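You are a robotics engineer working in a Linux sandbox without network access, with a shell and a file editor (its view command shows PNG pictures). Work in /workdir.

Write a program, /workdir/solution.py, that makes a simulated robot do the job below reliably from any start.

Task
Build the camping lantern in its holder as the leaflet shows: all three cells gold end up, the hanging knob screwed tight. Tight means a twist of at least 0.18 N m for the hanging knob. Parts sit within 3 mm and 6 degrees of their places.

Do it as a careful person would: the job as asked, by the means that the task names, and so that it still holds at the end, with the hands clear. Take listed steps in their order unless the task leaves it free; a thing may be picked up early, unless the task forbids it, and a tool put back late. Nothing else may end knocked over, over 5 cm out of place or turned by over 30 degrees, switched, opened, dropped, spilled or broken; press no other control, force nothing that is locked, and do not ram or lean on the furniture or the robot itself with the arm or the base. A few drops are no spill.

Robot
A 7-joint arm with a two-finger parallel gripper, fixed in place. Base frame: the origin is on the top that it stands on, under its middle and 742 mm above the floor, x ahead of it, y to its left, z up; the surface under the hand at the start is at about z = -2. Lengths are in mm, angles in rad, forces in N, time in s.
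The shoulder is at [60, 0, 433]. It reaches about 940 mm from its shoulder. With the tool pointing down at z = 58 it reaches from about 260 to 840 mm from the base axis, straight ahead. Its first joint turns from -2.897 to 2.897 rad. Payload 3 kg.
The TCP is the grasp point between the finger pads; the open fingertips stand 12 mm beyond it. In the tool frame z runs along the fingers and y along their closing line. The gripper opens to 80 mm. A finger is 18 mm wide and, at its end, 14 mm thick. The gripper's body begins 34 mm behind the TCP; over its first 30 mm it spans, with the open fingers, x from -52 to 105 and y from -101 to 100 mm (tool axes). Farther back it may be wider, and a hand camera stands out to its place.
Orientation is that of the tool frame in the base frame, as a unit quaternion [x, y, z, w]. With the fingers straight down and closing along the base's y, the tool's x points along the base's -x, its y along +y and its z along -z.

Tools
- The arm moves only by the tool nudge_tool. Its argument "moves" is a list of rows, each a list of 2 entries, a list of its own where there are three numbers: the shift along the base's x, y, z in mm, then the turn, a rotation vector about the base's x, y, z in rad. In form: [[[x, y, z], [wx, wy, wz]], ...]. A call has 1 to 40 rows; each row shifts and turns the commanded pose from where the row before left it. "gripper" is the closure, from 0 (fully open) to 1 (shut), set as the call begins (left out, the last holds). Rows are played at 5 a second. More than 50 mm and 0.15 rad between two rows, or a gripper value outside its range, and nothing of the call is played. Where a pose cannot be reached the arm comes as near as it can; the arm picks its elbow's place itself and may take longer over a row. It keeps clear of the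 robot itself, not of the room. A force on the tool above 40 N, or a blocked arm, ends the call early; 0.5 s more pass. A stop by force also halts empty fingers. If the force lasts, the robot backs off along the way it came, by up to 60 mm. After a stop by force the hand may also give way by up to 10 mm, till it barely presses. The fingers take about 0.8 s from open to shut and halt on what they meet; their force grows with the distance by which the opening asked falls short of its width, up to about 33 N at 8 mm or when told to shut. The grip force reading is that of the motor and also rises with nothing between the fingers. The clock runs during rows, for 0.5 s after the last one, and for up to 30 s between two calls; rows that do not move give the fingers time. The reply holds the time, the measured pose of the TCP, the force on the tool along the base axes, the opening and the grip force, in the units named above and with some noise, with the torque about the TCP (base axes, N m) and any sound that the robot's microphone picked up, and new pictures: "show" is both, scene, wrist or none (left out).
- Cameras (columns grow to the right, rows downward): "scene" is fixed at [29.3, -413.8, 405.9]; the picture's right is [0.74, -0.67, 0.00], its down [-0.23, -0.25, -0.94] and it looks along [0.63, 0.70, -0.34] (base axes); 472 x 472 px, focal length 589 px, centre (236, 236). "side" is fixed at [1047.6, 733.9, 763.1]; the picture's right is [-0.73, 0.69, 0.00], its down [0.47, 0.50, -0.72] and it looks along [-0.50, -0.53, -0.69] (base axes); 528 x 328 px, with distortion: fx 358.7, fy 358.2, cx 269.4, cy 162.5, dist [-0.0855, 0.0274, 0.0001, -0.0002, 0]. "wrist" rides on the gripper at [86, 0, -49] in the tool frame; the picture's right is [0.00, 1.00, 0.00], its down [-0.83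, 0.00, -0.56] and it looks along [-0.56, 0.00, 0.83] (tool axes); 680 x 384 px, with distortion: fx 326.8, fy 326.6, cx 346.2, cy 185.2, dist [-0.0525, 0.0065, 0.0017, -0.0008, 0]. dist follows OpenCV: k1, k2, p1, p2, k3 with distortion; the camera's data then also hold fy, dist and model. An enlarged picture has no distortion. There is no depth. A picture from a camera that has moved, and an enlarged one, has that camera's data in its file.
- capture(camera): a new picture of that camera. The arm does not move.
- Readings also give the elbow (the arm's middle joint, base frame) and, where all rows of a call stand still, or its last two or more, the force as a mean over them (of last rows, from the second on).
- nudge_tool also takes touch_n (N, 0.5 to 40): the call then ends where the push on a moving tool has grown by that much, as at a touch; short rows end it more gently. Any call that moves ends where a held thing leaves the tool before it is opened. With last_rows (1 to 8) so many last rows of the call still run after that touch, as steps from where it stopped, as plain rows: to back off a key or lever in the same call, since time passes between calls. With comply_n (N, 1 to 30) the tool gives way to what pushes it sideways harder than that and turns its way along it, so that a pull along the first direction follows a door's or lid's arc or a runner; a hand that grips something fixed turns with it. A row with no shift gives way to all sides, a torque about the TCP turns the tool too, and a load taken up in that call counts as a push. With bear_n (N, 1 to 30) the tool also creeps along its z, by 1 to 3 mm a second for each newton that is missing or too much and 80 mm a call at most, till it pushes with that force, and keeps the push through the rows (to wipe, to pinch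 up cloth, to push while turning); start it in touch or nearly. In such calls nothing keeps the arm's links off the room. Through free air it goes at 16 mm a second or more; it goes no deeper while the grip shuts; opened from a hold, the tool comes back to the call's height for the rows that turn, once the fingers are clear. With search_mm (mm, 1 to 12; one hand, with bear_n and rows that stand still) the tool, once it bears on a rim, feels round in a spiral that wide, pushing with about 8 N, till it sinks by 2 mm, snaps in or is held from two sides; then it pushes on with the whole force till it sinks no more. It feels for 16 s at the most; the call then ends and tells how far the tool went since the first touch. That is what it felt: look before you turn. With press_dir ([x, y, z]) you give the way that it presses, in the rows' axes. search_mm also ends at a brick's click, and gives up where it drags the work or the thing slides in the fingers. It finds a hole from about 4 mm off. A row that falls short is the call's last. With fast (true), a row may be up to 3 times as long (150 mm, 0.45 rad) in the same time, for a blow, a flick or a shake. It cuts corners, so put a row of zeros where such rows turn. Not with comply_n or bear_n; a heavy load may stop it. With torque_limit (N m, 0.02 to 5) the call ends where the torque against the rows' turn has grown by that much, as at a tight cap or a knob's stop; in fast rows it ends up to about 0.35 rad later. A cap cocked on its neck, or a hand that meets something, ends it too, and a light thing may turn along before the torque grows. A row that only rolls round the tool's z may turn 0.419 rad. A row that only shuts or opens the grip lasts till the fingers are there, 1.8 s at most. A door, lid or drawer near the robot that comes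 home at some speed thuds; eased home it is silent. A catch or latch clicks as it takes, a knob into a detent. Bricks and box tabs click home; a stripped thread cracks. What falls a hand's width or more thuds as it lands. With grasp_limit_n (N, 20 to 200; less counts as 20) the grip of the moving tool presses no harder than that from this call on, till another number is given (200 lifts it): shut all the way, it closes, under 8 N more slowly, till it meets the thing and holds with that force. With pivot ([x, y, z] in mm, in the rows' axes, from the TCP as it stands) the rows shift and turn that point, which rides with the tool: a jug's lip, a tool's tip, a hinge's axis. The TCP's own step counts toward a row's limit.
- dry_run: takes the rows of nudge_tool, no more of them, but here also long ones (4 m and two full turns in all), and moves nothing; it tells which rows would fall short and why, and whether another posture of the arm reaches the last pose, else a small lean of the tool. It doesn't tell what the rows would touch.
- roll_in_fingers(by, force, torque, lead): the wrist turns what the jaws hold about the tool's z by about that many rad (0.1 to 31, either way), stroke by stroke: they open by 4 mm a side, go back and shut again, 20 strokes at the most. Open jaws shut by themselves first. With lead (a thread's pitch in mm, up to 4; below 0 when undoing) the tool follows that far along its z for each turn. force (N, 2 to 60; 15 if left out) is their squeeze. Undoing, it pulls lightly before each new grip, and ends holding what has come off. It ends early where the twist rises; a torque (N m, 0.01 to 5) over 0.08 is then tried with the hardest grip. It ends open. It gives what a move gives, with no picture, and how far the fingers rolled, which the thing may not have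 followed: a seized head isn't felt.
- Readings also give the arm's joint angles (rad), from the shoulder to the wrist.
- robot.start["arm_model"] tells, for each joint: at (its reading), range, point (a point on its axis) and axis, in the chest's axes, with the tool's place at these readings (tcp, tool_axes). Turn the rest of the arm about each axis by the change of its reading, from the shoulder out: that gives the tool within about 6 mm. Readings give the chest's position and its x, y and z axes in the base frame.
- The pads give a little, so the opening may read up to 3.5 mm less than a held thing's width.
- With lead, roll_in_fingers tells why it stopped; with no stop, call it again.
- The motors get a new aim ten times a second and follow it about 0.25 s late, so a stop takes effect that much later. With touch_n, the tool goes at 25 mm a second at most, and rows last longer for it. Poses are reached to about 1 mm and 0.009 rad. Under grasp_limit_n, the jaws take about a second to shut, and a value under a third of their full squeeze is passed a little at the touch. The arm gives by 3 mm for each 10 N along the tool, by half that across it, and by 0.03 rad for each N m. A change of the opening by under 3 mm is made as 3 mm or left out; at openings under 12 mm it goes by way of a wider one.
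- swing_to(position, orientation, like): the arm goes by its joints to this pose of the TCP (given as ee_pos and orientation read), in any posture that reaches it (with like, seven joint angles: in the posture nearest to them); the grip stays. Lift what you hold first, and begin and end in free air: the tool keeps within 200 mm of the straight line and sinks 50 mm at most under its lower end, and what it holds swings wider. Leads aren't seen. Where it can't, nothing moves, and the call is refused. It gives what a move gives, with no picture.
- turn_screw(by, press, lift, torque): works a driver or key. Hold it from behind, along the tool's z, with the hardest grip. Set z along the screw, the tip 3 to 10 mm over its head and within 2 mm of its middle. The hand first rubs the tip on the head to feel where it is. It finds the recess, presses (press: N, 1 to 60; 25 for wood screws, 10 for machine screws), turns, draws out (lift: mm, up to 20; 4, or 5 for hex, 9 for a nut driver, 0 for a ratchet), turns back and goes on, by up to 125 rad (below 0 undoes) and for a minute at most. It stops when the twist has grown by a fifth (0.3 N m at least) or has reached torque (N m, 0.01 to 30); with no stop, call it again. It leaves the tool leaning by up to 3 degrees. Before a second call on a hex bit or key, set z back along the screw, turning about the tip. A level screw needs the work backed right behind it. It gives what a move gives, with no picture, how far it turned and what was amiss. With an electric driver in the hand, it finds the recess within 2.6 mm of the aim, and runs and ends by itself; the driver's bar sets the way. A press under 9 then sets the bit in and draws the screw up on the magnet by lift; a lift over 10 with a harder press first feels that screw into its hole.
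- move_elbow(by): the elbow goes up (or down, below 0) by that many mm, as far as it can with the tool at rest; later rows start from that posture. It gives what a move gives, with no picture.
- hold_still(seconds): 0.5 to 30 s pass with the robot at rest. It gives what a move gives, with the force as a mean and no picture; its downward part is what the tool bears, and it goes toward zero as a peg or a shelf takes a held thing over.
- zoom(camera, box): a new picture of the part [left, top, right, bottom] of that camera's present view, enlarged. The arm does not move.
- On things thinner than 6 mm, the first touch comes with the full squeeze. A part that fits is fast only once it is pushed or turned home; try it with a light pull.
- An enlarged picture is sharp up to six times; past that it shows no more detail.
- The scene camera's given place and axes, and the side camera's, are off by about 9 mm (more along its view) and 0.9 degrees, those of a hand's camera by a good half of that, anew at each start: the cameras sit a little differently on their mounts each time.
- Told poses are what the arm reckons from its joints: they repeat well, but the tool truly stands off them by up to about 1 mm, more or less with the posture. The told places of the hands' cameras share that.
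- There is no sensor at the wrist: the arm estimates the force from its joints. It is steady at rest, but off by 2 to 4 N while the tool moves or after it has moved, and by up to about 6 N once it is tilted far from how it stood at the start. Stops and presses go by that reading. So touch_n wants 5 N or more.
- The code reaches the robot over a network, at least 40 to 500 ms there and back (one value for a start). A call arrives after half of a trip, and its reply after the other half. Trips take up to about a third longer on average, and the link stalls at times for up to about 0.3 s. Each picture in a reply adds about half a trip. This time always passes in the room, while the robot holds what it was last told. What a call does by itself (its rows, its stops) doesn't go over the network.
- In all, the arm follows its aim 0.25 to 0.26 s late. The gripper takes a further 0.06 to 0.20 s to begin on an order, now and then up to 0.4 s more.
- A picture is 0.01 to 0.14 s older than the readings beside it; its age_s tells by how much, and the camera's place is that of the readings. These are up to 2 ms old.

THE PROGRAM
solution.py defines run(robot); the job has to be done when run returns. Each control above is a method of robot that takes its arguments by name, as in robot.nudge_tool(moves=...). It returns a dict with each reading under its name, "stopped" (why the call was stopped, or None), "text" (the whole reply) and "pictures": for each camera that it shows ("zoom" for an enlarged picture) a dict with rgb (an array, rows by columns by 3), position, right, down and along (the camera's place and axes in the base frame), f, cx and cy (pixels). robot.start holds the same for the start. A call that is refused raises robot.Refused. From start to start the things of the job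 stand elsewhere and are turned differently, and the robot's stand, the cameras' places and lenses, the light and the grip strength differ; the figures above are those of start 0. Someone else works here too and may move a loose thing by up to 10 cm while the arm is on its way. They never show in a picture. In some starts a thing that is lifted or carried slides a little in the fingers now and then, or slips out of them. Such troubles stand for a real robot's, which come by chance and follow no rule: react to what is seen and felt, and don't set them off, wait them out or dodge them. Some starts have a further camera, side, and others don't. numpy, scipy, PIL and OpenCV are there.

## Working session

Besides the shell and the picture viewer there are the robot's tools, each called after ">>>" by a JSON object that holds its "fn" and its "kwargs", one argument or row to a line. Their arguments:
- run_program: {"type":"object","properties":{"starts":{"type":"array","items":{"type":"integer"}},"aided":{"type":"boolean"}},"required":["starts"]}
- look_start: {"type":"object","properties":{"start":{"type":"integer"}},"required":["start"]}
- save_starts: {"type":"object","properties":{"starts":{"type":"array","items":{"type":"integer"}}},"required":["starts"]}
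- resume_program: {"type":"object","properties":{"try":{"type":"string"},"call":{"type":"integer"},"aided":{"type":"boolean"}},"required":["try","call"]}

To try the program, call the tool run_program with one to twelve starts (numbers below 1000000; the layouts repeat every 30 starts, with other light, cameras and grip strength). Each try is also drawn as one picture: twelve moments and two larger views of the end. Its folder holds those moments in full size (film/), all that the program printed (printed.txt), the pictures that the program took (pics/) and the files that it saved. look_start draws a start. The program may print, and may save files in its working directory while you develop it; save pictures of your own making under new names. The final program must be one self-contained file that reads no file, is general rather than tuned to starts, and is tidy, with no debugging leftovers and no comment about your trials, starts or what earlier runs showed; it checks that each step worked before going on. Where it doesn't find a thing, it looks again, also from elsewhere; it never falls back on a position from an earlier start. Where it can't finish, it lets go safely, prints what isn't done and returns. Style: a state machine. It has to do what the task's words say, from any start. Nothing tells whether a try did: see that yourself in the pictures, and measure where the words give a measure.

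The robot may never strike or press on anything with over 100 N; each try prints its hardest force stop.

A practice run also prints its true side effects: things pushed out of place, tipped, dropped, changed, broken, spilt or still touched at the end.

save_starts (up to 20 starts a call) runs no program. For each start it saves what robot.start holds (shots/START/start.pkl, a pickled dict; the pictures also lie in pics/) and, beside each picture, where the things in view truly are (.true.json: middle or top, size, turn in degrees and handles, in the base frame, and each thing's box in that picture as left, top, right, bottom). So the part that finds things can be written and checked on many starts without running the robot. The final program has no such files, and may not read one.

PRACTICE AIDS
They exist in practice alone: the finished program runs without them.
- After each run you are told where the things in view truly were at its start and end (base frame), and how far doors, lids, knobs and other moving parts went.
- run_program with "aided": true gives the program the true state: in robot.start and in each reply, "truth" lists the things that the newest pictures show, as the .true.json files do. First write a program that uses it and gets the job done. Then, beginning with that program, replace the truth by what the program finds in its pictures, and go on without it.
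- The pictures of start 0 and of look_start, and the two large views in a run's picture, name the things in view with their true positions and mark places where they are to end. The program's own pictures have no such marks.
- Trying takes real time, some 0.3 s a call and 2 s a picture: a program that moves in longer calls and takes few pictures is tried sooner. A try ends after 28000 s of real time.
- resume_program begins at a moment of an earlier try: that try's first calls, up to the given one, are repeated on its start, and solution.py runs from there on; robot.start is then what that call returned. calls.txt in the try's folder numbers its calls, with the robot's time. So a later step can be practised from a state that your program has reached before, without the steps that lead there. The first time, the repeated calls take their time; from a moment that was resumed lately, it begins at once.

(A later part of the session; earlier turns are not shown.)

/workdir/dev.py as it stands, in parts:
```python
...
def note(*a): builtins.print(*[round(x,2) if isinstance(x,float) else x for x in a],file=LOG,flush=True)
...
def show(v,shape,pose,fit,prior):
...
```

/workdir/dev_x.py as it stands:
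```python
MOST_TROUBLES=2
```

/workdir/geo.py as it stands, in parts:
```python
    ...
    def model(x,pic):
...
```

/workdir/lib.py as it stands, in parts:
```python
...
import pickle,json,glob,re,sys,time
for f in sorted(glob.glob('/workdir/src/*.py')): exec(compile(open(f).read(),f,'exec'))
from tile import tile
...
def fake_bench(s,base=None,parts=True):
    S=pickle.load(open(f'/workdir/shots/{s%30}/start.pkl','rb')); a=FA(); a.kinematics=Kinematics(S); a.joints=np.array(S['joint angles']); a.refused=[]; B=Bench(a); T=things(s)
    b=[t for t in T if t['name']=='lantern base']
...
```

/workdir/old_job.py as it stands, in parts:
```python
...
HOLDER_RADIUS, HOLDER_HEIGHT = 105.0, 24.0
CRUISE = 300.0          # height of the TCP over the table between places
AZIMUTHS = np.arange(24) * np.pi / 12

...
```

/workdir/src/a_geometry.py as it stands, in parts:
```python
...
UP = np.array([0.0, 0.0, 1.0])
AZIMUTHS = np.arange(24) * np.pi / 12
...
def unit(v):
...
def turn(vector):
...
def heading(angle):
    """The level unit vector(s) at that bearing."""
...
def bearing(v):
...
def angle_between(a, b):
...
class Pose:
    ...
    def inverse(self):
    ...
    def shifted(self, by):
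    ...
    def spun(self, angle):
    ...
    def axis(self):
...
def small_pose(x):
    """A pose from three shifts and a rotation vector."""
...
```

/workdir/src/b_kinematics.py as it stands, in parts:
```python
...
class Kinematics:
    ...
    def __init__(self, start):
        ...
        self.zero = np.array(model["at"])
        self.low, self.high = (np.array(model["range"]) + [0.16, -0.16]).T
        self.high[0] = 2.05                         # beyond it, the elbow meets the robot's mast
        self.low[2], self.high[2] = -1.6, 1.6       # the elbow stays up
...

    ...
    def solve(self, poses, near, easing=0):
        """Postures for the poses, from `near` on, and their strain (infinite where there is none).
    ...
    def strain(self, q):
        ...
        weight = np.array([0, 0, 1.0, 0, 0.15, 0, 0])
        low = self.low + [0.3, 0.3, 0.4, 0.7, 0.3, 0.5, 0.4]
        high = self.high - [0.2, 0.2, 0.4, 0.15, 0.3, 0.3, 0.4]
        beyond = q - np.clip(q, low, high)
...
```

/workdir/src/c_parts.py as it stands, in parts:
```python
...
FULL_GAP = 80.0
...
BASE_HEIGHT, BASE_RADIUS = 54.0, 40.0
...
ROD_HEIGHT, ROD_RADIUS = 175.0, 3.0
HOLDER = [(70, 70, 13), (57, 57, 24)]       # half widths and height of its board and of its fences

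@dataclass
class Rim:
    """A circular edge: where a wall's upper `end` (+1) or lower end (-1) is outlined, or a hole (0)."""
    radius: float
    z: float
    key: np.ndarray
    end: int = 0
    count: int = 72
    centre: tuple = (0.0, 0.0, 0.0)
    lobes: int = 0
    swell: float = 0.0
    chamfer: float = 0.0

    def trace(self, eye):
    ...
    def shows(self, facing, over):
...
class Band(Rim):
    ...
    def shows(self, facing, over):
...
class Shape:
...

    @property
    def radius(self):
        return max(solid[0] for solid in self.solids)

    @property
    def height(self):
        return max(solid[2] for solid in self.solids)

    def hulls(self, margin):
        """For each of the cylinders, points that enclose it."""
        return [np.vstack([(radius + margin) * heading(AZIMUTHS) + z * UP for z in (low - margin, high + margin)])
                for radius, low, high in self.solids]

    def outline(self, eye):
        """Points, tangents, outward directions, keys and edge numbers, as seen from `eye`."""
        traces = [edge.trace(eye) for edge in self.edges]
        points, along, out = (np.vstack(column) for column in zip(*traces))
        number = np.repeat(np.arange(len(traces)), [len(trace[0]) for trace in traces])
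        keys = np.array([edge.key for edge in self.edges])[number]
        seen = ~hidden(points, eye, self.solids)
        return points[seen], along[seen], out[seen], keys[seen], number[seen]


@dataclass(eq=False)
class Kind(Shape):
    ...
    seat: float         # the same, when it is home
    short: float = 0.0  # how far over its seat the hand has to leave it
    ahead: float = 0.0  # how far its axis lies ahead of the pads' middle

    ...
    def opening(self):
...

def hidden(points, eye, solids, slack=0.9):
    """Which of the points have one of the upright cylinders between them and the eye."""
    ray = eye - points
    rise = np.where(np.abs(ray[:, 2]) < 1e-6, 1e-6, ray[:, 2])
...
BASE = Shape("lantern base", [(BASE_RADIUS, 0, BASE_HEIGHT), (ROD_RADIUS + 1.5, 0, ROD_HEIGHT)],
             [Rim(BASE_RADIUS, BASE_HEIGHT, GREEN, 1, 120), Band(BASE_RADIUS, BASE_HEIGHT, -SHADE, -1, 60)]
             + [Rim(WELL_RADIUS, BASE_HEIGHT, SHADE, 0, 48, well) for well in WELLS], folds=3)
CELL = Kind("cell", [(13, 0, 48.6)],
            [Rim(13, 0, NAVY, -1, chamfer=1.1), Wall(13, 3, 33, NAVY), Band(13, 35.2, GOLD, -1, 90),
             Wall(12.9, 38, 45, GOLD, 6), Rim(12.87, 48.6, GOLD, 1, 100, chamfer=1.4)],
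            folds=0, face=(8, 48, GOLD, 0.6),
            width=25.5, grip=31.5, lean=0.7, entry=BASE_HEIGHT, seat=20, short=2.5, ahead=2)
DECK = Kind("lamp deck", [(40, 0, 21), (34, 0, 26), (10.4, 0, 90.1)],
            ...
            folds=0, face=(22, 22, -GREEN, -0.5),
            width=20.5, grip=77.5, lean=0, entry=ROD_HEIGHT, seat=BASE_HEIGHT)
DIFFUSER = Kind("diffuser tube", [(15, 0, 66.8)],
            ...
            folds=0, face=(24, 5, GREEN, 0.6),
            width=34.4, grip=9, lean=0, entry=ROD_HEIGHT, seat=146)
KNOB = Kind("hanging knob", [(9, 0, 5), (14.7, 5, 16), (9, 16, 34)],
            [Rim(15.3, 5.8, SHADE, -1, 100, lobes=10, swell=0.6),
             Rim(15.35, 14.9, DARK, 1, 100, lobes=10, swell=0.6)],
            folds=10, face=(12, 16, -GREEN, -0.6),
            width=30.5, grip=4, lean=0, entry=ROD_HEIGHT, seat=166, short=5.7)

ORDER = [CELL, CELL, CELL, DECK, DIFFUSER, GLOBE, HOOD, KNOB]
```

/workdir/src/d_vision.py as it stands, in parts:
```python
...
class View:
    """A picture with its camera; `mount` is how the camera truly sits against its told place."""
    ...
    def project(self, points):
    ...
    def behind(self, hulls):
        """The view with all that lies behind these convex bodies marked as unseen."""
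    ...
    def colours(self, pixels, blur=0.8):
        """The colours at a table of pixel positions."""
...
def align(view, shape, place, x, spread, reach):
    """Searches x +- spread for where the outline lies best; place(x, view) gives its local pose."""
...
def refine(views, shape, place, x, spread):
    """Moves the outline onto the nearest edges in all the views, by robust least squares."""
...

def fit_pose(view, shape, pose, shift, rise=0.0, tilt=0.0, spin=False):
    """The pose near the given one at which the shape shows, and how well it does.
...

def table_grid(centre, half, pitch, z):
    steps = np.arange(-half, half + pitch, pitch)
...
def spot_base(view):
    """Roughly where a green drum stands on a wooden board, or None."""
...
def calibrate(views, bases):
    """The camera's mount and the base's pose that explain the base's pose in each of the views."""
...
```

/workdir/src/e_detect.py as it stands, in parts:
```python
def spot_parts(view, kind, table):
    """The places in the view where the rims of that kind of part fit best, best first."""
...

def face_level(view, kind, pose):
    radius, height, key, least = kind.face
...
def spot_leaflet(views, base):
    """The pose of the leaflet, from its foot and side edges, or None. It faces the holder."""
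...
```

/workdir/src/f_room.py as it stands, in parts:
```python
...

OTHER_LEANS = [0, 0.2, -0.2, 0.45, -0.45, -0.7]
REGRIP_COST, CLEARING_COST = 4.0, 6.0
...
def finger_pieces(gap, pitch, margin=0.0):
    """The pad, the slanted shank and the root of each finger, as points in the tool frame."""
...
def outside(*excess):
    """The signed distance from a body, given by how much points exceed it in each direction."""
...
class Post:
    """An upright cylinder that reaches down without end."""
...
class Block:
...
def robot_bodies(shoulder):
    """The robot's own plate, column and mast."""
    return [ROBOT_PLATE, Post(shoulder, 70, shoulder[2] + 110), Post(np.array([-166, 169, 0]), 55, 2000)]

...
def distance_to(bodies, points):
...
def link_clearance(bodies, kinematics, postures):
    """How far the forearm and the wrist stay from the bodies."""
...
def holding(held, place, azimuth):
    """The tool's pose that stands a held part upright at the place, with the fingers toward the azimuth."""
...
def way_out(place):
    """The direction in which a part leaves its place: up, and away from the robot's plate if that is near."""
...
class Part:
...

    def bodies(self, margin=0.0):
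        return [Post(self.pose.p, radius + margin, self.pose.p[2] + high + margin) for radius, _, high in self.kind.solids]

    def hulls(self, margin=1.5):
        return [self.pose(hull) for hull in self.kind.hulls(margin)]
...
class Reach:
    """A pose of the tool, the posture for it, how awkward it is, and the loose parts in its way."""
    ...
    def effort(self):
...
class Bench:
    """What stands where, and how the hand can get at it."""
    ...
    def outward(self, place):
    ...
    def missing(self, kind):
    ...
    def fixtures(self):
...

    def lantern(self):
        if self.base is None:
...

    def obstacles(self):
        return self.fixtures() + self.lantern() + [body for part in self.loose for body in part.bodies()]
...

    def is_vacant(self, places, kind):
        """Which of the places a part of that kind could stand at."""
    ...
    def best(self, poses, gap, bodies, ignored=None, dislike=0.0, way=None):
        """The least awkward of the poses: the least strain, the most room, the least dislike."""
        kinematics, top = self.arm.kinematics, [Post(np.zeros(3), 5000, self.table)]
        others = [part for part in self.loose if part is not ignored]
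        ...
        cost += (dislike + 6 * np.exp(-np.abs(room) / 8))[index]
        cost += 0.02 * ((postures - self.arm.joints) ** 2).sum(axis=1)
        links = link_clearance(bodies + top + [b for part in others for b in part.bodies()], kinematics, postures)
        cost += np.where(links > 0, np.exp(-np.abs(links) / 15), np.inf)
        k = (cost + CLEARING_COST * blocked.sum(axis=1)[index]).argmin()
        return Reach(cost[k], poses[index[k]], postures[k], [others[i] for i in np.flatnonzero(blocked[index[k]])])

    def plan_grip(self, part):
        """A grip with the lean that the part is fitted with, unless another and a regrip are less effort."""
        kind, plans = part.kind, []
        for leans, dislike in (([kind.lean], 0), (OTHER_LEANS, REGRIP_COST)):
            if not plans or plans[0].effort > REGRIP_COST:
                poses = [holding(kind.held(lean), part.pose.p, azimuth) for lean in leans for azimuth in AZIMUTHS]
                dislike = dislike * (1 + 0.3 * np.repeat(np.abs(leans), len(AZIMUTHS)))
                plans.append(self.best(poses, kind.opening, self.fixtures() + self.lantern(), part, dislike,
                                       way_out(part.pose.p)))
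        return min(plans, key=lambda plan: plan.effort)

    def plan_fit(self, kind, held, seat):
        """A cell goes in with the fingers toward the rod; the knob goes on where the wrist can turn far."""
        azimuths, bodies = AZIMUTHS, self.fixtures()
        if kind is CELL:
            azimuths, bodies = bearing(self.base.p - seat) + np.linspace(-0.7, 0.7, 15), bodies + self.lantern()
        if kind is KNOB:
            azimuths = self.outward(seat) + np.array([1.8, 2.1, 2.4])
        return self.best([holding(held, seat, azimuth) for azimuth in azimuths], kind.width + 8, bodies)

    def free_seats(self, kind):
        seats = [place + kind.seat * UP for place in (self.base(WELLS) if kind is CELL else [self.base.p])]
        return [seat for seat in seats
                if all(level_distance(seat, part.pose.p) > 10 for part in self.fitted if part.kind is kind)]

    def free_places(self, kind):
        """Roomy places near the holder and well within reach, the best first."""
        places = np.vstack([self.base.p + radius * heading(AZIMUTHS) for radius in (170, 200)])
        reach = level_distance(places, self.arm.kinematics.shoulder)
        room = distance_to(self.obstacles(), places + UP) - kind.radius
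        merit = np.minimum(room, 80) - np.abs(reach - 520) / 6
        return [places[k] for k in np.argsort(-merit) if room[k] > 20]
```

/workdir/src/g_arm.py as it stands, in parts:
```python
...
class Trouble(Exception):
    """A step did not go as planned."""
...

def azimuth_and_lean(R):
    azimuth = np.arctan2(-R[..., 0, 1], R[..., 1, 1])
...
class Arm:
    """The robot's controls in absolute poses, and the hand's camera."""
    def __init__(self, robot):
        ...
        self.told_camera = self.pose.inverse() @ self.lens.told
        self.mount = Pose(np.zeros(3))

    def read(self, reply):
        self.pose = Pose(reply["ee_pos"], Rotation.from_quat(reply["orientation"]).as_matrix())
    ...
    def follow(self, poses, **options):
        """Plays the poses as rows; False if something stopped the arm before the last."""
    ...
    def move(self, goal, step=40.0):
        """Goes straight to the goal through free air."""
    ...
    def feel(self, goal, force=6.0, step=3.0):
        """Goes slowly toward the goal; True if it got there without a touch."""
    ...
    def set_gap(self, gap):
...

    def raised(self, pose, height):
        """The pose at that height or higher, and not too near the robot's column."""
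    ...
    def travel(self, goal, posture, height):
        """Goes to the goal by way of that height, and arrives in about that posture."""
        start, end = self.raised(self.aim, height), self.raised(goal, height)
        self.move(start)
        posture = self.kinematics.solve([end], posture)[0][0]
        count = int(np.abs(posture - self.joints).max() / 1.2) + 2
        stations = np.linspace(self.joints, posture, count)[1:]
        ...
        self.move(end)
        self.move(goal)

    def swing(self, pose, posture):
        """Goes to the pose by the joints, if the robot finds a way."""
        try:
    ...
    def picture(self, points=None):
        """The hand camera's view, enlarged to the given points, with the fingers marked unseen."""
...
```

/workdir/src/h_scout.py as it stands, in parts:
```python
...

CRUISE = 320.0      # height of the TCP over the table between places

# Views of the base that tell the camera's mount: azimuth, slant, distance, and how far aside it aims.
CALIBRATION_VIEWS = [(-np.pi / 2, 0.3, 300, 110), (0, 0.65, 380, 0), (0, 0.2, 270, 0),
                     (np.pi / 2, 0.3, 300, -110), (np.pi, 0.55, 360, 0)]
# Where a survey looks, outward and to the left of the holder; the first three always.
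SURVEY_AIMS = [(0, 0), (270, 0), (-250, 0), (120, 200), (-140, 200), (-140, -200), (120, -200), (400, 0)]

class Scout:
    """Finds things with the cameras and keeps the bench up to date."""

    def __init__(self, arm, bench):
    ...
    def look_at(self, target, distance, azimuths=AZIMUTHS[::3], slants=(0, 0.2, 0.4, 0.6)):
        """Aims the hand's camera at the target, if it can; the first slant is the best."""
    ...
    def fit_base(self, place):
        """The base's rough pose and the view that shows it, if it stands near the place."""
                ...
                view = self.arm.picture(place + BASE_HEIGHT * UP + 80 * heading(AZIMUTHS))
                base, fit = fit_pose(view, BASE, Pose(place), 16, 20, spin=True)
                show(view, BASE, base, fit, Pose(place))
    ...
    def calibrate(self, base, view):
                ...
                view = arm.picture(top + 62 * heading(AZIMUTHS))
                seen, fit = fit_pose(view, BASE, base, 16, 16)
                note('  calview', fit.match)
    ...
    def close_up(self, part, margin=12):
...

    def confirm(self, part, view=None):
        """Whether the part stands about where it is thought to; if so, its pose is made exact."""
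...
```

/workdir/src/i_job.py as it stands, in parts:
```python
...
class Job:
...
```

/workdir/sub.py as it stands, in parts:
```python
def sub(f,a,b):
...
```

```bash
cd /workdir && cp -r src /tmp/src_v1 && python3 - <<'EOF'
from sub import sub
import re
# kinematics
sub('b_','''        self.low, self.high = (np.array(model["range"]) + [0.16, -0.16]).T
''','''        margin = np.array([0.05, 0.05, 0.05, 0.04, 0.08, 0.05, 0.15])
        self.low, self.high = np.array(model["range"]).T + [margin, -margin]
''')
sub('b_','''[0.3, 0.3, 0.4, 0.7, 0.3, 0.5, 0.4]''','''[0.4, 0.4, 0.4, 0.8, 0.35, 0.6, 0.4]''')
sub('b_','''[0.2, 0.2, 0.4, 0.15, 0.3, 0.3, 0.4]''','''[0.2, 0.3, 0.4, 0.25, 0.35, 0.4, 0.4]''')
# parts
sub('c_','''    short: float = 0.0  # how far over its seat the hand has to leave it
''','''    falls: tuple = (np.pi / 2,)     # the tilts at which it comes to lie
    short: float = 1.8  # how far over its seat the hand may leave it
''')
sub('c_','''

def hidden(''','''
    def lying(self, place, azimuth, tilt):
        """Its pose with its middle over the place, tipped toward the azimuth."""
        R = turn(azimuth * UP) @ turn([0, tilt, 0])
        lowest = (np.vstack(self.hulls(0)) @ R[2]).min()
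        return Pose(place - self.height / 2 * R[:, 2] * [1, 1, 0] - lowest * UP, R)


def hidden(''')
sub('c_','short=2.5, ahead=2','short=9, ahead=3.5')
sub('c_','entry=ROD_HEIGHT, seat=BASE_HEIGHT)','entry=ROD_HEIGHT, seat=BASE_HEIGHT, falls=(np.pi / 2, 1.98))')
sub('c_','seat=146)','seat=146, falls=())')
sub('c_','seat=166, short=5.7)','seat=166, falls=(0.7, np.pi / 2, 1.9), short=7.5)')
# vision
s=open('src/d_vision.py').read()
a=s.index('def fit_pose'); b=s.index('def table_grid')
s=s[:a]+'''def fit_pose(view, shape, pose, spread, frame=None):
    """The pose near the given one at which the shape shows, and how well it does.

    It may be off by `spread`: three shifts and three turns in that frame (else level, at its middle).
    """
    middle = pose(shape.height / 2 * UP)
    frame = frame or Pose(middle)
    spread = np.array(spread, float)
    rims = frame.inverse()(pose([edge.z * UP for edge in shape.edges if isinstance(edge, Rim)]))
    swing = np.linalg.norm(np.cross(spread[3:], rims), axis=1).max()
    reach = np.linalg.norm([*(1.2 * spread[:3]), 1.5 * swing, 1.5])
    free, spread = np.eye(6)[spread > 0], spread[spread > 0]

    def moved(x):
        return frame @ small_pose(x @ free) @ frame.inverse() @ pose

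    def place(x, seen_by):
        return seen_by.pose.inverse() @ moved(x)

    x = np.zeros(len(spread))
    for share in (1, 0.3):
        x = align(view, shape, place, x, share * spread, share * reach)
    fit = refine([view], shape, place, x, spread)
    return moved(fit.x), fit


def best_fit(view, shape, poses, spread, frame=None):
    """The best of the fits from those poses, with the shape turned in any way about its axis."""
    spins = np.arange(0, 2 * np.pi / shape.folds, 0.21) if shape.folds else [0]
    spread = [*spread[:5], max(spread[5], 0.13 * (shape.folds > 0))]
    return max((fit_pose(view, shape, pose.spun(spin), spread, frame) for pose in poses for spin in spins),
               key=lambda fitted: fitted[1].match)


'''+s[b:]
open('src/d_vision.py','w').write(s)
EOF
cat > /tmp/t5.py <<'EOF'
import sys; sys.path.insert(0,'/workdir')
from lib import *
D=pickle.load(open('runs/012_start2/data.pkl','rb'))
print([ (S['n'],S['name']) for S in D['shown']][-30:])
EOF
python3 tile.py /tmp/a.png 3 600 runs/012_start2/m{166,200,226,252,276,285,296,309,046}.jpg
```

```text
(no output)
```

View /tmp/a.png

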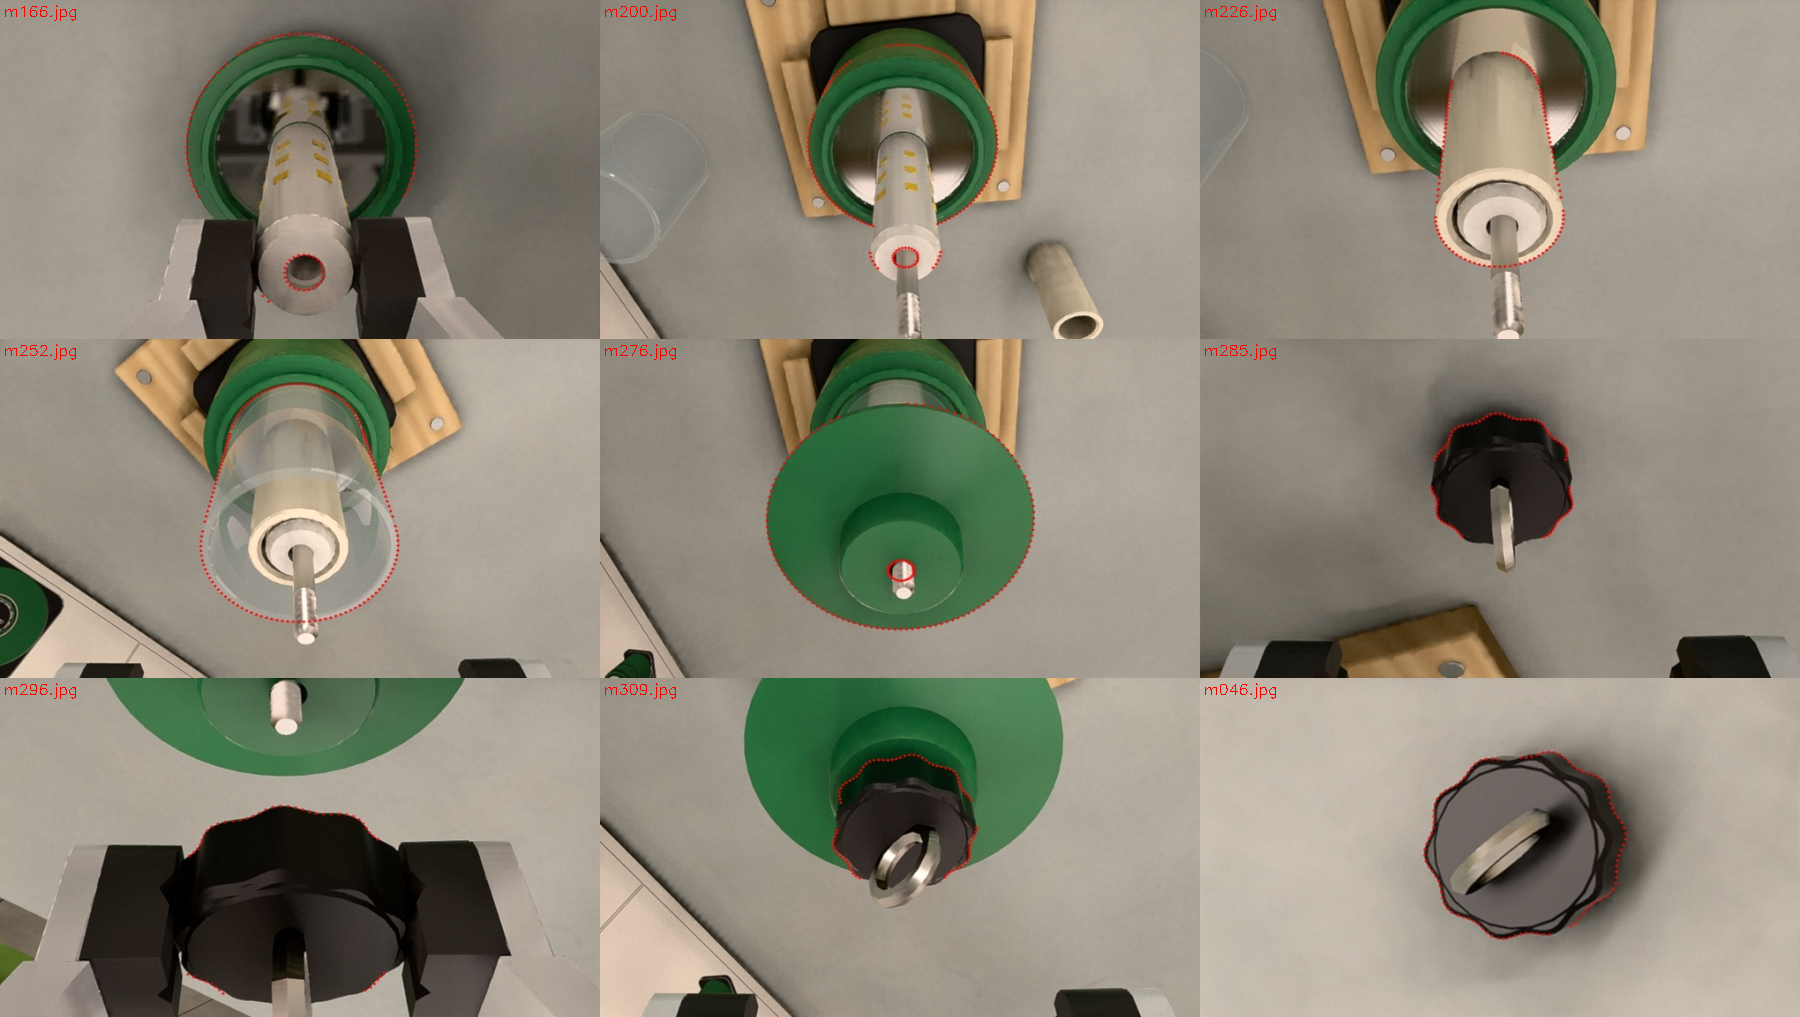

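```bash
cd /workdir && python3 - <<'EOF'
from sub import sub
def cut(f,a,b,new):
    import glob; f=glob.glob('/workdir/src/'+f+'*')[0]; s=open(f).read(); i=s.index(a); j=s.index(b,i) if b else len(s); open(f,'w').write(s[:i]+new+s[j:])
open('sub.py','a').write('''
def cut(f,a,b,new):
    import glob; f=glob.glob('/workdir/src/'+f+'*')[0]; s=open(f).read(); i=s.index(a); j=s.index(b,i) if b else len(s); open(f,'w').write(s[:i]+new+s[j:])
''')
sub('f_','''OTHER_LEANS =''','''CRUISE = 300.0      # height of the TCP over the table between places
OTHER_LEANS =''')
cut('f_','@dataclass\nclass Post','@dataclass\nclass Block','''@dataclass
class Drum:
    pose: Pose
    radius: float
    low: float
    high: float

    def distance(self, points):
        x, y, z = np.moveaxis(self.pose.inverse()(points), -1, 0)
        return outside(np.hypot(x, y) - self.radius, np.maximum(z - self.high, self.low - z))


''')
sub('f_','Post(shoulder, 70, shoulder[2] + 110), Post(np.array([-166, 169, 0]), 55, 2000)','Drum(Pose(shoulder), 70, -500, 110), Drum(Pose([-166, 169, 0]), 55, -100, 2000)')
cut('f_','    def bodies(self, margin=0.0):','    def hulls(self, margin=1.5)','''    @property
    def middle(self):
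        return self.pose(self.kind.height / 2 * UP)

    @property
    def tilt(self):
        return angle_between(self.pose.axis, UP)

    @property
    def fallen(self):
        return self.tilt > 0.4

    def settle(self, pose):
        """Takes on the pose, but without its turn about the axis, and upright unless it has fallen."""
        self.pose = pose
        R = turn(bearing(pose.axis) * UP) @ turn([0, self.tilt, 0])
        self.pose = Pose(pose.p, R) if self.fallen else Pose(pose.p)

    def bodies(self, margin=0.0):
        return [Drum(self.pose, radius + margin, low - margin, high + margin)
                for radius, low, high in self.kind.solids]

''')
cut('f_','    def lantern(self):','    def obstacles','''    def lantern(self, rod=ROD_HEIGHT):
        if self.base is None:
            return []
        return ([Block(self.base, half) for half in HOLDER] + [b for part in self.fitted for b in part.bodies()]
                + [Drum(self.base, BASE_RADIUS + 2, 0, BASE_HEIGHT - 12), Drum(self.base, ROD_RADIUS, 0, rod)])

''')
sub('f_','[Post(np.zeros(3), 5000, self.table)]','[Drum(Pose(np.zeros(3)), 5000, -500, self.table)]')
cut('f_','        cost += 0.02 *','    def free_seats','''        links = link_clearance(bodies + top + [b for part in others for b in part.bodies()], kinematics, postures)
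        cost += np.where(links > 0, np.exp(-np.abs(links) / 15), np.inf)
        raised = [self.arm.raised(pose, self.table + CRUISE) for pose in poses]
        above, strain = kinematics.solve([raised[k] for k in index], postures)
        cost += 0.3 * strain + 0.3 * ((above - postures) ** 2).sum(axis=1)
        cost += 0.02 * ((above - self.arm.joints) ** 2).sum(axis=1)
        cost += sum(3 * np.exp(-10 * ((above - failed) ** 2).sum(axis=1)) for failed in self.arm.failed)
        k = (cost + CLEARING_COST * blocked.sum(axis=1)[index]).argmin()
        return Reach(cost[k], poses[index[k]], above[k], [others[i] for i in np.flatnonzero(blocked[index[k]])])

    def plan_grip(self, part):
        """A grip with the lean that suits the part's fitting, unless another is much less effort."""
        kind, plans = part.kind, []
        choices = [kind.lean], OTHER_LEANS
        if part.fallen:
            choices = part.tilt - np.array([0.87, 0.72, 0.5]), np.array([0.5, 0.25, 0, -0.25]) - part.tilt
        for leans, dislike in zip(choices, (0, REGRIP_COST)):
            if not plans or plans[0].effort > REGRIP_COST:
                poses = [part.pose.spun(spin) @ kind.held(lean).inverse() for lean in leans for spin in AZIMUTHS]
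                dislike += 2 * np.repeat(np.abs(leans) - abs(leans[0]), len(AZIMUTHS))
                dislike += [6 * abs(pose.R[2, 1]) for pose in poses]
                plans.append(self.best(poses, kind.opening, self.fixtures() + self.lantern(), part, dislike,
                                       way_out(part.middle)))
        return min(plans, key=lambda plan: plan.effort)

    def plan_fit(self, kind, held, seat, neighbours=()):
        """A cell goes in with the fingers toward the rod; all else has the rod between the fingers."""
        azimuths, bodies = AZIMUTHS, self.lantern(rod=0)
        if kind is CELL:
            azimuths = bearing(self.base.p - seat) + np.linspace(-0.8, 0.8, 17)
            bodies = self.lantern() + [b for place in neighbours for b in Part(CELL, Pose(place)).bodies()]
        poses = [holding(held, seat, azimuth) for azimuth in azimuths]
        return self.best(poses, kind.width + 8, bodies + self.fixtures())

    def next_seat(self, kind):
        """Of the free seats, the one that would be the hardest to get at once the others are taken."""
        seats = self.free_seats(kind)
        return max(seats, key=lambda seat: sum(
            min(self.plan_fit(kind, kind.held(kind.lean), seat, others).cost, 20)
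            for others in ([], [other for other in seats if other is not seat])))

''')
sub('g_','''        self.mount = Pose(np.zeros(3))
''','''        self.mount = Pose(np.zeros(3))
        self.failed = []        # postures from which it did not get to its goal
''')
sub('g_','''        posture = self.kinematics.solve([end], posture)[0][0]
''','''        self.failed.append(posture)
''')
sub('g_','''        self.move(goal)

''','''        self.move(goal)
        self.failed.pop()

''')
sub('g_','and arrives in about that posture.','where it takes on that posture.')

cut('e_','def spot_parts','def face_level','''def colour_falls(view, key, table, height):
    """The view as a map of the plane at that height: its places, and where the colour key falls."""
    eye = view.pose.p
    middle = eye + view.pose.axis * min((eye[2] - table) / max(-view.pose.axis[2], 0.1), 700)
    grid = table_grid(middle, min(1.1 * (eye[2] - table), 560), MAP_PITCH, table)
    pixels = view.project(grid + height * UP)
    level = cv2.GaussianBlur(view.colours(pixels) @ key, (0, 0), 0.8)
    fall = -4 * np.dstack(np.gradient(level)[::-1]) * view.shows(pixels)[..., None]
    return grid, (fall / (0.4 + np.linalg.norm(fall, axis=2, keepdims=True))).astype(np.float32)


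def agreement(fall, kernel):
    return sum(cv2.filter2D(fall[..., axis], -1, kernel[..., axis]) for axis in (0, 1))


def summits(score, kind):
    """The rows and columns of the score's peaks, the highest first."""
    peaks = (score == ndimage.maximum_filter(score, int(2 * kind.radius / MAP_PITCH))) & (score > 0.15)
    return tuple(np.argwhere(peaks)[np.argsort(-score[peaks])].T)


def spot_standing(view, kind, table):
    """The upright poses at which the rims of that kind of part fit the view best, best first."""
    rims = [edge for edge in kind.edges if isinstance(edge, Rim) and edge.radius > 10.5]
    around = table_grid([0, 0], MAP_PITCH * (kind.radius // MAP_PITCH + 3), MAP_PITCH, 0)
    score = 0.0
    for rim in rims:
        grid, fall = colour_falls(view, rim.key, table, rim.z)
        counts = rim.shows(((view.pose.p - grid)[..., :2] * unit(fall)).sum(axis=2) - rim.radius, 1)
        ring = np.exp(-((np.linalg.norm(around, axis=2, keepdims=True) - rim.radius) / MAP_PITCH) ** 2)
        score += agreement(fall * counts[..., None], ring * unit(around) / ring.sum())
    return [Pose(place) for place in grid[summits(score / sum(0.5 if rim.end else 1.0 for rim in rims), kind)]]


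def spot_lying(view, kind, table):
    """The fallen poses at which the outline of that kind of part fits the view best, best first."""
    poses = [kind.lying(np.zeros(3), azimuth, tilt) for tilt in kind.falls for azimuth in np.arange(36) * np.pi / 18]
    if not poses:
        return []
    half = int((kind.radius + kind.height / 2) / MAP_PITCH) + 3
    maps = {tuple(edge.key): colour_falls(view, edge.key, table, kind.radius) for edge in kind.edges}
    scores = []
    for pose in poses:
        points, along, out, keys, _ = kind.outline(pose.inverse()(500 * UP))
        across = np.cross(along @ pose.R.T, UP)
        across *= np.sign((across * (out @ pose.R.T)).sum(axis=1, keepdims=True))
        columns, rows, _ = np.rint(pose(points) / MAP_PITCH + half).astype(int).T
        score = 0.0
        for key, (grid, fall) in maps.items():
            kernel = np.zeros((2 * half + 1, 2 * half + 1, 3))
            np.add.at(kernel, (rows, columns), across * (keys == key).all(axis=1, keepdims=True))
            score += agreement(fall, cv2.GaussianBlur(kernel, (0, 0), 0.7))
        scores.append(score / np.linalg.norm(across, axis=1).sum())
    peaks = summits(np.max(scores, axis=0), kind)
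    return [poses[k].shifted(place) for k, place in zip(np.argmax(scores, axis=0)[peaks], grid[peaks])]


''')
s=open('src/e_detect.py').read(); open('src/e_detect.py','w').write('MAP_PITCH = 2.0\n\n\n'+s)
cut('f_','    def is_vacant','    def best','''    def is_vacant(self, part):
        """Whether there is room for such a part at its place."""
        return distance_to(self.obstacles(), np.array([*part.middle[:2], self.table + 6])) > 0.6 * part.kind.radius

''')

sub('h_','''CRUISE = 320.0      # height of the TCP over the table between places

''','')
sub('h_','fit_pose(view, BASE, Pose(place), 16, 20, spin=True)','best_fit(view, BASE, [Pose(place)], [16, 16, 20, 0, 0, 0])')
sub('h_','fit_pose(view, BASE, base, 16, 16)','fit_pose(view, BASE, base, [16, 16, 16, 0, 0, 0.13])')
cut('h_','# Where a survey','\n\nclass Scout','''# Where a survey looks, outward and to the left of the holder: near it, and farther off.
NEAR_AIMS = [(0, 0), (270, 0), (-250, 0), (120, 200), (-140, 200), (-140, -200), (120, -200), (400, 0)]
FAR_AIMS = [(0, 130), (0, -130), (-30, 400), (-330, 420), (-30, -400), (-330, -420)]
''')
cut('h_','    def confirm',None,'''    def confirm(self, part, view=None, new=False):
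        """Whether the part is about where it is thought to be; if so, its pose is made exact."""
        zoomed = view is None
        view = self.close_up(part) if view is None else view.behind(self.bench.hulls(part, view.pose.p))
        pose, fit = best_fit(view, part.kind, [part.pose], [5, 5, 1, 0, 0, 0.14 * part.fallen])
        if zoomed: show(view, part.kind, pose, fit, part.pose)
        if fit.match < 0.6 or fit.seen < 0.5 or (new and not part.fallen and face_level(view, part.kind, pose) < 0):
            return False
        part.settle(pose.shifted((part.pose.p - pose.p) * UP))
        return True

    def scan(self, view, spot):
        """Checks the loose parts in the present view, and looks in it for the missing ones."""
        bench = self.bench
        for part in list(bench.loose):
            outline = view.project(np.vstack(part.hulls()))
            visible = view.behind(bench.hulls(part, view.pose.p)).shows(outline).mean() > 0.9
            if visible and not self.confirm(part, view) and not self.confirm(part):
                note('GONE', part.kind.name, part.pose.p)
                bench.loose.remove(part)
        for spotter in spot:
            for kind in filter(bench.missing, dict.fromkeys(ORDER)):
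                parts = [Part(kind, pose) for pose in spotter(view.behind(bench.hulls()), kind, bench.table)]
                for part in list(filter(bench.is_vacant, parts))[:8]:
                    if bench.missing(kind) and self.confirm(part, view, True) and self.confirm(part, None, True):
                        note('FOUND', kind.name, part.pose.p, part.tilt)
                        bench.loose.append(part)

    def around(self, aims):
        base = self.bench.base.p
        return [Pose(base, turn(self.bench.outward(base) * UP))([*aim, 0]) for aim in aims]

    def survey_views(self, places):
        """Wide views of these places on the table, each taken when it is asked for."""
        azimuths = self.bench.outward(self.bench.base.p) + AZIMUTHS[::12]
        for place in places:
            if self.look_at(place, 490, azimuths, (0, 0.15, -0.15, 0.3, -0.3, 0.5, -0.5)):
                yield self.arm.picture()

    def held_pose(self, kind, held):
        """A held part's pose in the tool frame, as the camera sees it now; None if it does not show."""
        view = self.arm.picture(np.vstack(Part(kind, self.arm.pose @ held).hulls(14)))
        tool = self.arm.pose
        pose, fit = best_fit(view, kind, [tool @ held], [1.5, 1.5, 1, 0, 0, 0], tool)
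        note('  hold steady %.2f' % fit.match)
        for slide, swings in ((6, [0]), (10, [0, -0.25, 0.25, -0.5, 0.5])):
            if fit.match < (0.92 if slide == 6 else 0.7):
                starts = [tool @ Pose(np.zeros(3), turn([0, swing, 0])) @ held for swing in swings]
                slid, slid_fit = best_fit(view, kind, starts, [slide, 2, slide, 0.03, 0.14, 0], tool)
                note('  hold slid %.2f' % slid_fit.match)
                if slid_fit.match > fit.match + 0.08:
                    pose, fit = slid, slid_fit
        show(view, kind, pose, fit, tool @ held)
        return tool.inverse() @ pose if fit.match > 0.5 and fit.seen > 0.3 else None

    def height_over(self, kind, seat):
        """How far over its seat a part that was let go sits; None if it does not show there."""
        for again in (False, True):
            if again:
                self.look_at(seat + kind.height * UP, 240, slants=(0.6, 0.5, 0.4))
            view = self.close_up(Part(kind, Pose(seat)))
            pose, fit = best_fit(view, kind, [Pose(seat + 3 * UP)], [1, 1, 8, 0, 0, 0])
            show(view, kind, pose, fit, Pose(seat))
            if fit.match > 0.4 and fit.seen > 0.4:
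                return pose.p[2] - seat[2]
        return None


''')
EOF
cat > src/i_job.py <<'EOF'
# ---------------------------------------------------------------- the job

TIGHT = 0.36            # N m on the knob; the task asks for 0.18 at least
THREAD_LEAD = 1.0
SEATED = 2.5            # how far over its seat a part may show and count as home
MOST_TROUBLES, MOST_STEPS = 10, 90      # for each part


class Job:
    """The state machine. Each state is a method that does one step and returns the next state."""

    def __init__(self, robot):
        self.robot, self.arm = robot, Arm(robot)
        self.bench = Bench(self.arm)
        self.scout = Scout(self.arm, self.bench)
        self.part = None        # the part in work
        self.held = None        # its pose in the tool frame, while the hand has it
        self.reach = None       # the plan for its grip or its fitting
        self.seat = None        # where the part that is due is to go
        self.tight = False      # whether the knob has taken the full twist
        self.troubles = self.steps = 0

    def run(self):
        state = self.find_holder
        while state and self.troubles <= MOST_TROUBLES and self.steps <= MOST_STEPS:
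            note('STATE', state.__name__)
            state = self.attempt(state)
        self.finish()

    def attempt(self, state):
        self.steps += 1
        try:
            return state()
        except (Trouble, self.robot.Refused) as trouble:
            print(f"{state.__name__}: {trouble}")
            note('TROUBLE', trouble)
            self.troubles += 1
            return self.recover

    @property
    def due(self):
        """The kind of part that is to go on next."""
        return ORDER[len(self.bench.fitted)]

    def go(self, pose):
        self.arm.travel(pose, self.reach.posture, self.bench.table + CRUISE)

    def rise(self):
        self.arm.move(self.arm.raised(self.arm.aim, self.bench.table + CRUISE))

    def has_part(self):
        return self.held is not None and abs(self.arm.gap - self.part.kind.width) < 4

    def check_hold(self):
        """Measures how the part sits in the fingers; False if the camera cannot tell."""
        if not self.has_part():
            raise Trouble(f"the {self.part.kind.name} has left the fingers")
        seen = self.scout.held_pose(self.part.kind, self.held)
        self.held = seen or self.held
        return seen is not None

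    def height_over(self, place):
        return (self.arm.pose @ self.held).p[2] - place[2]

    def over(self, place, height):
        """The tool's pose that has the held part upright at that height over the place."""
        return holding(self.held, place + height * UP, azimuth_and_lean(self.reach.pose.R)[0])

    # ---- states

    def find_holder(self):
        pictures = self.robot.start["pictures"]
        places = [spot_base(View(pictures[camera])) for camera in ("scene", "side", "wrist") if camera in pictures]
        for place in [place for place in places if place is not None] + list(550 * heading(np.arange(2, -2, -0.7))):
            found = self.scout.fit_base(place)
            if found:
                self.scout.calibrate(*found)
                return self.find_leaflet
        raise Trouble("the lantern base is nowhere to be seen")

    def find_leaflet(self):
        views = list(self.scout.survey_views(self.scout.around(NEAR_AIMS[2::-1])))
        self.bench.leaflet = spot_leaflet(views, self.bench.base.p)
        note('LEAFLET', self.bench.leaflet and self.bench.leaflet.p)
        return self.survey

    def survey(self):
        """Looks for the missing parts: where the hand is, round the holder, and then farther off."""
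        bench, scout = self.bench, self.scout
        here = [np.array([*self.arm.pose.p[:2], bench.table])] if self.part else []
        rounds = [(here + scout.around(NEAR_AIMS + FAR_AIMS), [spot_standing, spot_lying])]
        if not self.part:
            rounds.insert(0, (scout.around(NEAR_AIMS), [spot_standing]))
        self.arm.set_gap(FULL_GAP)
        for places, spot in rounds:
            for view in scout.survey_views(places):
                scout.scan(view, spot)
                if not any(map(bench.missing, ORDER)):
                    return self.choose
        if any(part.kind is self.due for part in bench.loose):
            return self.choose
        self.troubles += MOST_TROUBLES // 2
        raise Trouble(f"no {self.due.name} is to be seen")

    def choose(self):
        """Chooses the part to take: the one that is due, unless another stands in the way of that."""
        bench, kind = self.bench, self.due
        grips = {part: bench.plan_grip(part) for part in bench.loose if part.kind is kind}
        if not grips:
            return self.survey
        self.seat = bench.next_seat(kind)
        fit = bench.plan_fit(kind, kind.held(kind.lean), self.seat)
        note('CHOOSE', kind.name, [(round(g.cost, 1), len(g.blockers)) for g in grips.values()], fit.cost, len(fit.blockers))
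        if fit.cost == np.inf:
            print(f"the hand cannot get at the place of the {kind.name}")
            return None
        part = min(grips, key=lambda part: grips[part].effort - CLEARING_COST * (part in fit.blockers))
        self.part = next((other for other in grips[part].blockers + fit.blockers if other is not part), part)
        return self.inspect

    def inspect(self):
        """Looks whether the part and its neighbours are still where they were, and plans the grip."""
        before = list(self.bench.loose)
        self.arm.set_gap(FULL_GAP)
        if self.scout.look_at(self.part.middle, 380):
            self.scout.scan(self.arm.picture(), [spot_standing])
        if len(self.bench.loose) < len(before):
            return self.survey
        if self.bench.loose != before:
            return self.choose
        self.reach = self.bench.plan_grip(self.part)
        if self.reach.blockers:
            self.part = self.reach.blockers[0]
            self.reach = self.bench.plan_grip(self.part)
        if not self.reach.free:
            raise Trouble(f"the hand cannot get at the {self.part.kind.name}")
        return self.grip

    def grip(self):
        """Comes down astride the part, with a last look just over it, shuts the fingers and lifts."""
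        arm, part, kind, goal = self.arm, self.part, self.part.kind, self.reach.pose
        way, held = way_out(part.middle), goal.inverse() @ part.pose
        depth = np.vstack(part.hulls(0))[:, 2].max() - goal(np.vstack(finger_pieces(0, 100)))[:, 2].min()
        note('GRIP', kind.name, part.pose.p, np.array(azimuth_and_lean(goal.R)), self.reach.cost, self.reach.posture)
        arm.set_gap(kind.opening)
        self.go(goal.shifted(100 * way))
        if not arm.feel(goal.shifted((depth + 22) * way), 10, 5):
            raise Trouble(f"the hand met something over the {kind.name}")
        self.bench.loose.remove(part)
        if not self.scout.confirm(part):
            raise Trouble(f"the {kind.name} is no longer where it was")
        goal = part.pose @ held.inverse()
        if not (arm.feel(goal.shifted((depth + 8) * way), 8, 5) and arm.feel(goal, 8, 4)):
            raise Trouble(f"the hand met something beside the {kind.name}")
        arm.set_gap(0)
        self.held = arm.pose.inverse() @ part.pose
        self.check_hold()
        arm.move(goal.shifted(100 * way), 20)
        return self.carry if kind is self.due else self.set_down

    def set_down(self):
        """Puts the held part down at a free place, upright if it can be, and easy to take again."""
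        arm, kind = self.arm, self.part.kind
        self.check_hold()
        self.reach, planned = self.bench.plan_rest(kind, self.held), self.held
        if not self.reach.free:
            raise Trouble(f"there is no free place for the {kind.name}")
        note('SETDOWN', kind.name, self.reach.pose.p, self.reach.cost)
        self.go(self.reach.pose.shifted(100 * UP))
        self.check_hold()
        if slid(planned, self.held) > 4:
            return self.set_down
        if not arm.feel(self.reach.pose.shifted(12 * UP), 8, 5) or arm.feel(self.reach.pose.shifted(-8 * UP), 6, 2):
            raise Trouble(f"the {kind.name} did not come to rest on the table")
        self.part.settle(self.reach.pose @ planned)
        self.bench.loose.append(self.part)
        self.held = None
        arm.set_gap(kind.opening)
        self.rise()
        return self.choose

    def carry(self):
        """Takes the part over its seat, and sees how it sits in the fingers there."""
        kind, planned = self.part.kind, self.held
        self.reach = self.bench.plan_fit(kind, self.held, self.seat)
        note('FIT', kind.name, self.reach.cost, len(self.reach.blockers), self.reach.posture)
        if not self.reach.free or not -0.8 < azimuth_and_lean(self.reach.pose.R)[1] < 1.3:
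            return self.set_down
        self.go(self.over(self.seat, ROD_HEIGHT + 25 - kind.seat))
        if not self.check_hold():
            raise Trouble(f"the {kind.name} does not show in the fingers as it should")
        return self.carry if slid(planned, self.held) > 3 else self.insert

    def insert(self):
        """Lowers the part by touch; where it catches on the way, the hand feels round for the opening."""
        arm, kind, seat, planned = self.arm, self.part.kind, self.seat, self.held
        mouth = kind.entry - kind.seat
        arm.move(self.over(seat, ROD_HEIGHT + 16 - kind.seat), 5)
        if kind.entry < ROD_HEIGHT:
            if not arm.feel(self.over(seat, mouth + 14), 8, 5):
                raise Trouble(f"the {kind.name} met something on its way down")
            self.check_hold()
        for _ in range(3):
            if slid(planned, self.held) > 4:
                return self.carry
            arm.feel(self.over(seat, max(min(mouth + 5, self.height_over(seat)), 0)), 7, 3)
            arm.feel(self.over(seat, -5), 6, 2.5)
            note('  DOWN', kind.name, (arm.pose @ self.held).p - seat)
            if self.has_part() and self.height_over(seat) > kind.short:
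                arm.follow([arm.aim] * 3, bear_n=8, search_mm=3, press_dir=[0, 0, -1])
                note('  SEARCH', kind.name, (arm.pose @ self.held).p - seat)
            if not self.has_part() or self.height_over(seat) < kind.short:
                return self.release
            arm.move(arm.aim.shifted(6 * UP), 3)
            self.check_hold()
        raise Trouble(f"the {kind.name} did not go home")

    def release(self):
        self.held = None
        self.arm.set_gap(max(self.part.kind.width + 8, self.arm.gap))
        self.arm.move(self.arm.aim.shifted(55 * UP), 15)
        return self.verify

    def verify(self):
        """Looks whether the part sits where it should."""
        kind = self.part.kind
        height = self.scout.height_over(kind, self.seat)
        note('VERIFY', kind.name, height)
        if height is None:
            raise Trouble(f"the {kind.name} is not in its place")
        self.part.pose = Pose(self.seat + height * UP)
        if kind is KNOB and not (self.tight and height < SEATED):
            return self.screw
        if height > SEATED:
            self.bench.loose.append(self.part)
            raise Trouble(f"the {kind.name} sits {height:.0f} mm too high")
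        self.bench.fitted.append(Part(kind, Pose(self.seat)))
        self.troubles = self.steps = 0
        return None if kind is KNOB else self.choose

    def screw(self):
        """Turns the knob, from straight above, till it is tight; one that has jammed is backed off first."""
        arm, held = self.arm, KNOB.held(0)
        self.reach = self.bench.plan_fit(KNOB, held, self.part.pose.p)
        if not self.reach.free:
            raise Trouble("the hand cannot get over the knob")
        arm.set_gap(KNOB.opening)
        self.go(self.reach.pose.shifted(40 * UP))
        if not arm.feel(self.reach.pose, 8, 4):
            raise Trouble("the hand met something beside the knob")
        if self.tight:
            arm.roll(by=-7, force=30, lead=-THREAD_LEAD)
        self.tight = False
        for _ in range(6):
            arm.roll(by=25, force=20, lead=THREAD_LEAD, torque=TIGHT)
            if "torque asked for" in (arm.stopped or ""):
                self.tight = True
                break
        self.troubles += 2
        return self.release

    def recover(self):
        """Gets the hand clear after trouble."""
        if self.has_part():
            self.rise()
            return self.set_down
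        if self.held is not None:
            self.held = None
            self.arm.set_gap(self.part.kind.width + 8)
        self.rise()
        return self.survey if self.bench.base else self.find_holder

    def finish(self):
        """Leaves the hand empty and clear, and tells what is not done."""
        state = self.attempt(self.recover)
        for _ in range(6):
            if state in (self.recover, self.set_down):
                state = self.attempt(state)
        left = [kind.name for kind in ORDER[len(self.bench.fitted):]]
        print("Not done: " + ", ".join(left) if left else "The lantern is built.")


def run(robot):
    Job(robot).run()
EOF
python3 - <<'EOF'
import sys; sys.path.insert(0,'/workdir')
from sub import *
sub('g_','''    def raised(self''','''    def roll(self, **options):
        self.read(self.robot.roll_in_fingers(**options))
        self.aim = self.pose

    def raised(self''')
sub('g_','''def azimuth_and_lean''','''def slid(a, b):
    """The same for a round part, whose turn about its axis does not count."""
    return np.linalg.norm(a.p - b.p) + 50 * angle_between(a.axis, b.axis)


def azimuth_and_lean''')
cut('f_','        return [places[k] for k in np.argsort(-merit)',None,'''        return [places[k] for k in np.argsort(-merit) if room[k] > 20]

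    def plan_rest(self, kind, held):
        """A free place for a held part: upright if the grip allows, else lying, top end away from the holder."""
        held = Pose(held.p, np.column_stack([unit(np.cross([0, 1, 0], held.axis)), [0, 1, 0], held.axis]))
        held.R[:, 1] = np.cross(held.R[:, 2], held.R[:, 0])
        places = self.free_places(kind)[:6]
        rests = [Pose(place) for place in places]
        rests += [kind.lying(place, bearing(place - self.base.p), tilt) for tilt in kind.falls for place in places]
        for rest in rests:
            poses = [rest.spun(spin) @ held.inverse() for spin in AZIMUTHS]
            reach = self.best(poses, kind.opening, self.obstacles(), dislike=[6 * abs(p.R[2, 1]) for p in poses])
            if reach.free:
                return reach
        return Reach()


''')
s=open('/workdir/lib.py').read().replace("a.refused=[];","a.failed=[]; a.raised=lambda p,h:Arm.raised(a,p,h);"); open('/workdir/lib.py','w').write(s)
EOF
cd /workdir; echo > dev_x.py; ./build.sh dev.py dev_x.py; (python3 t_plan.py 0 15 > /tmp/p1 & python3 t_plan.py 15 30 > /tmp/p2; wait; cat /tmp/p1 /tmp/p2)
```

```text
Traceback (most recent call last):
  File "/workdir/t_plan.py", line 14, in <module>
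    r=B.plan_grip(p)
  File "/workdir/src/f_room.py", line 239, in plan_grip
    dislike += [6 * abs(pose.R[2, 1]) for pose in poses]
numpy._core._exceptions._UFuncOutputCastingError: Cannot cast ufunc 'add' output from dtype('float64') to dtype('int64') with casting rule 'same_kind'
Traceback (most recent call last):
  File "/workdir/t_plan.py", line 14, in <module>
    r=B.plan_grip(p)
  File "/workdir/src/f_room.py", line 239, in plan_grip
    dislike += [6 * abs(pose.R[2, 1]) for pose in poses]
numpy._core._exceptions._UFuncOutputCastingError: Cannot cast ufunc 'add' output from dtype('float64') to dtype('int64') with casting rule 'same_kind'
```

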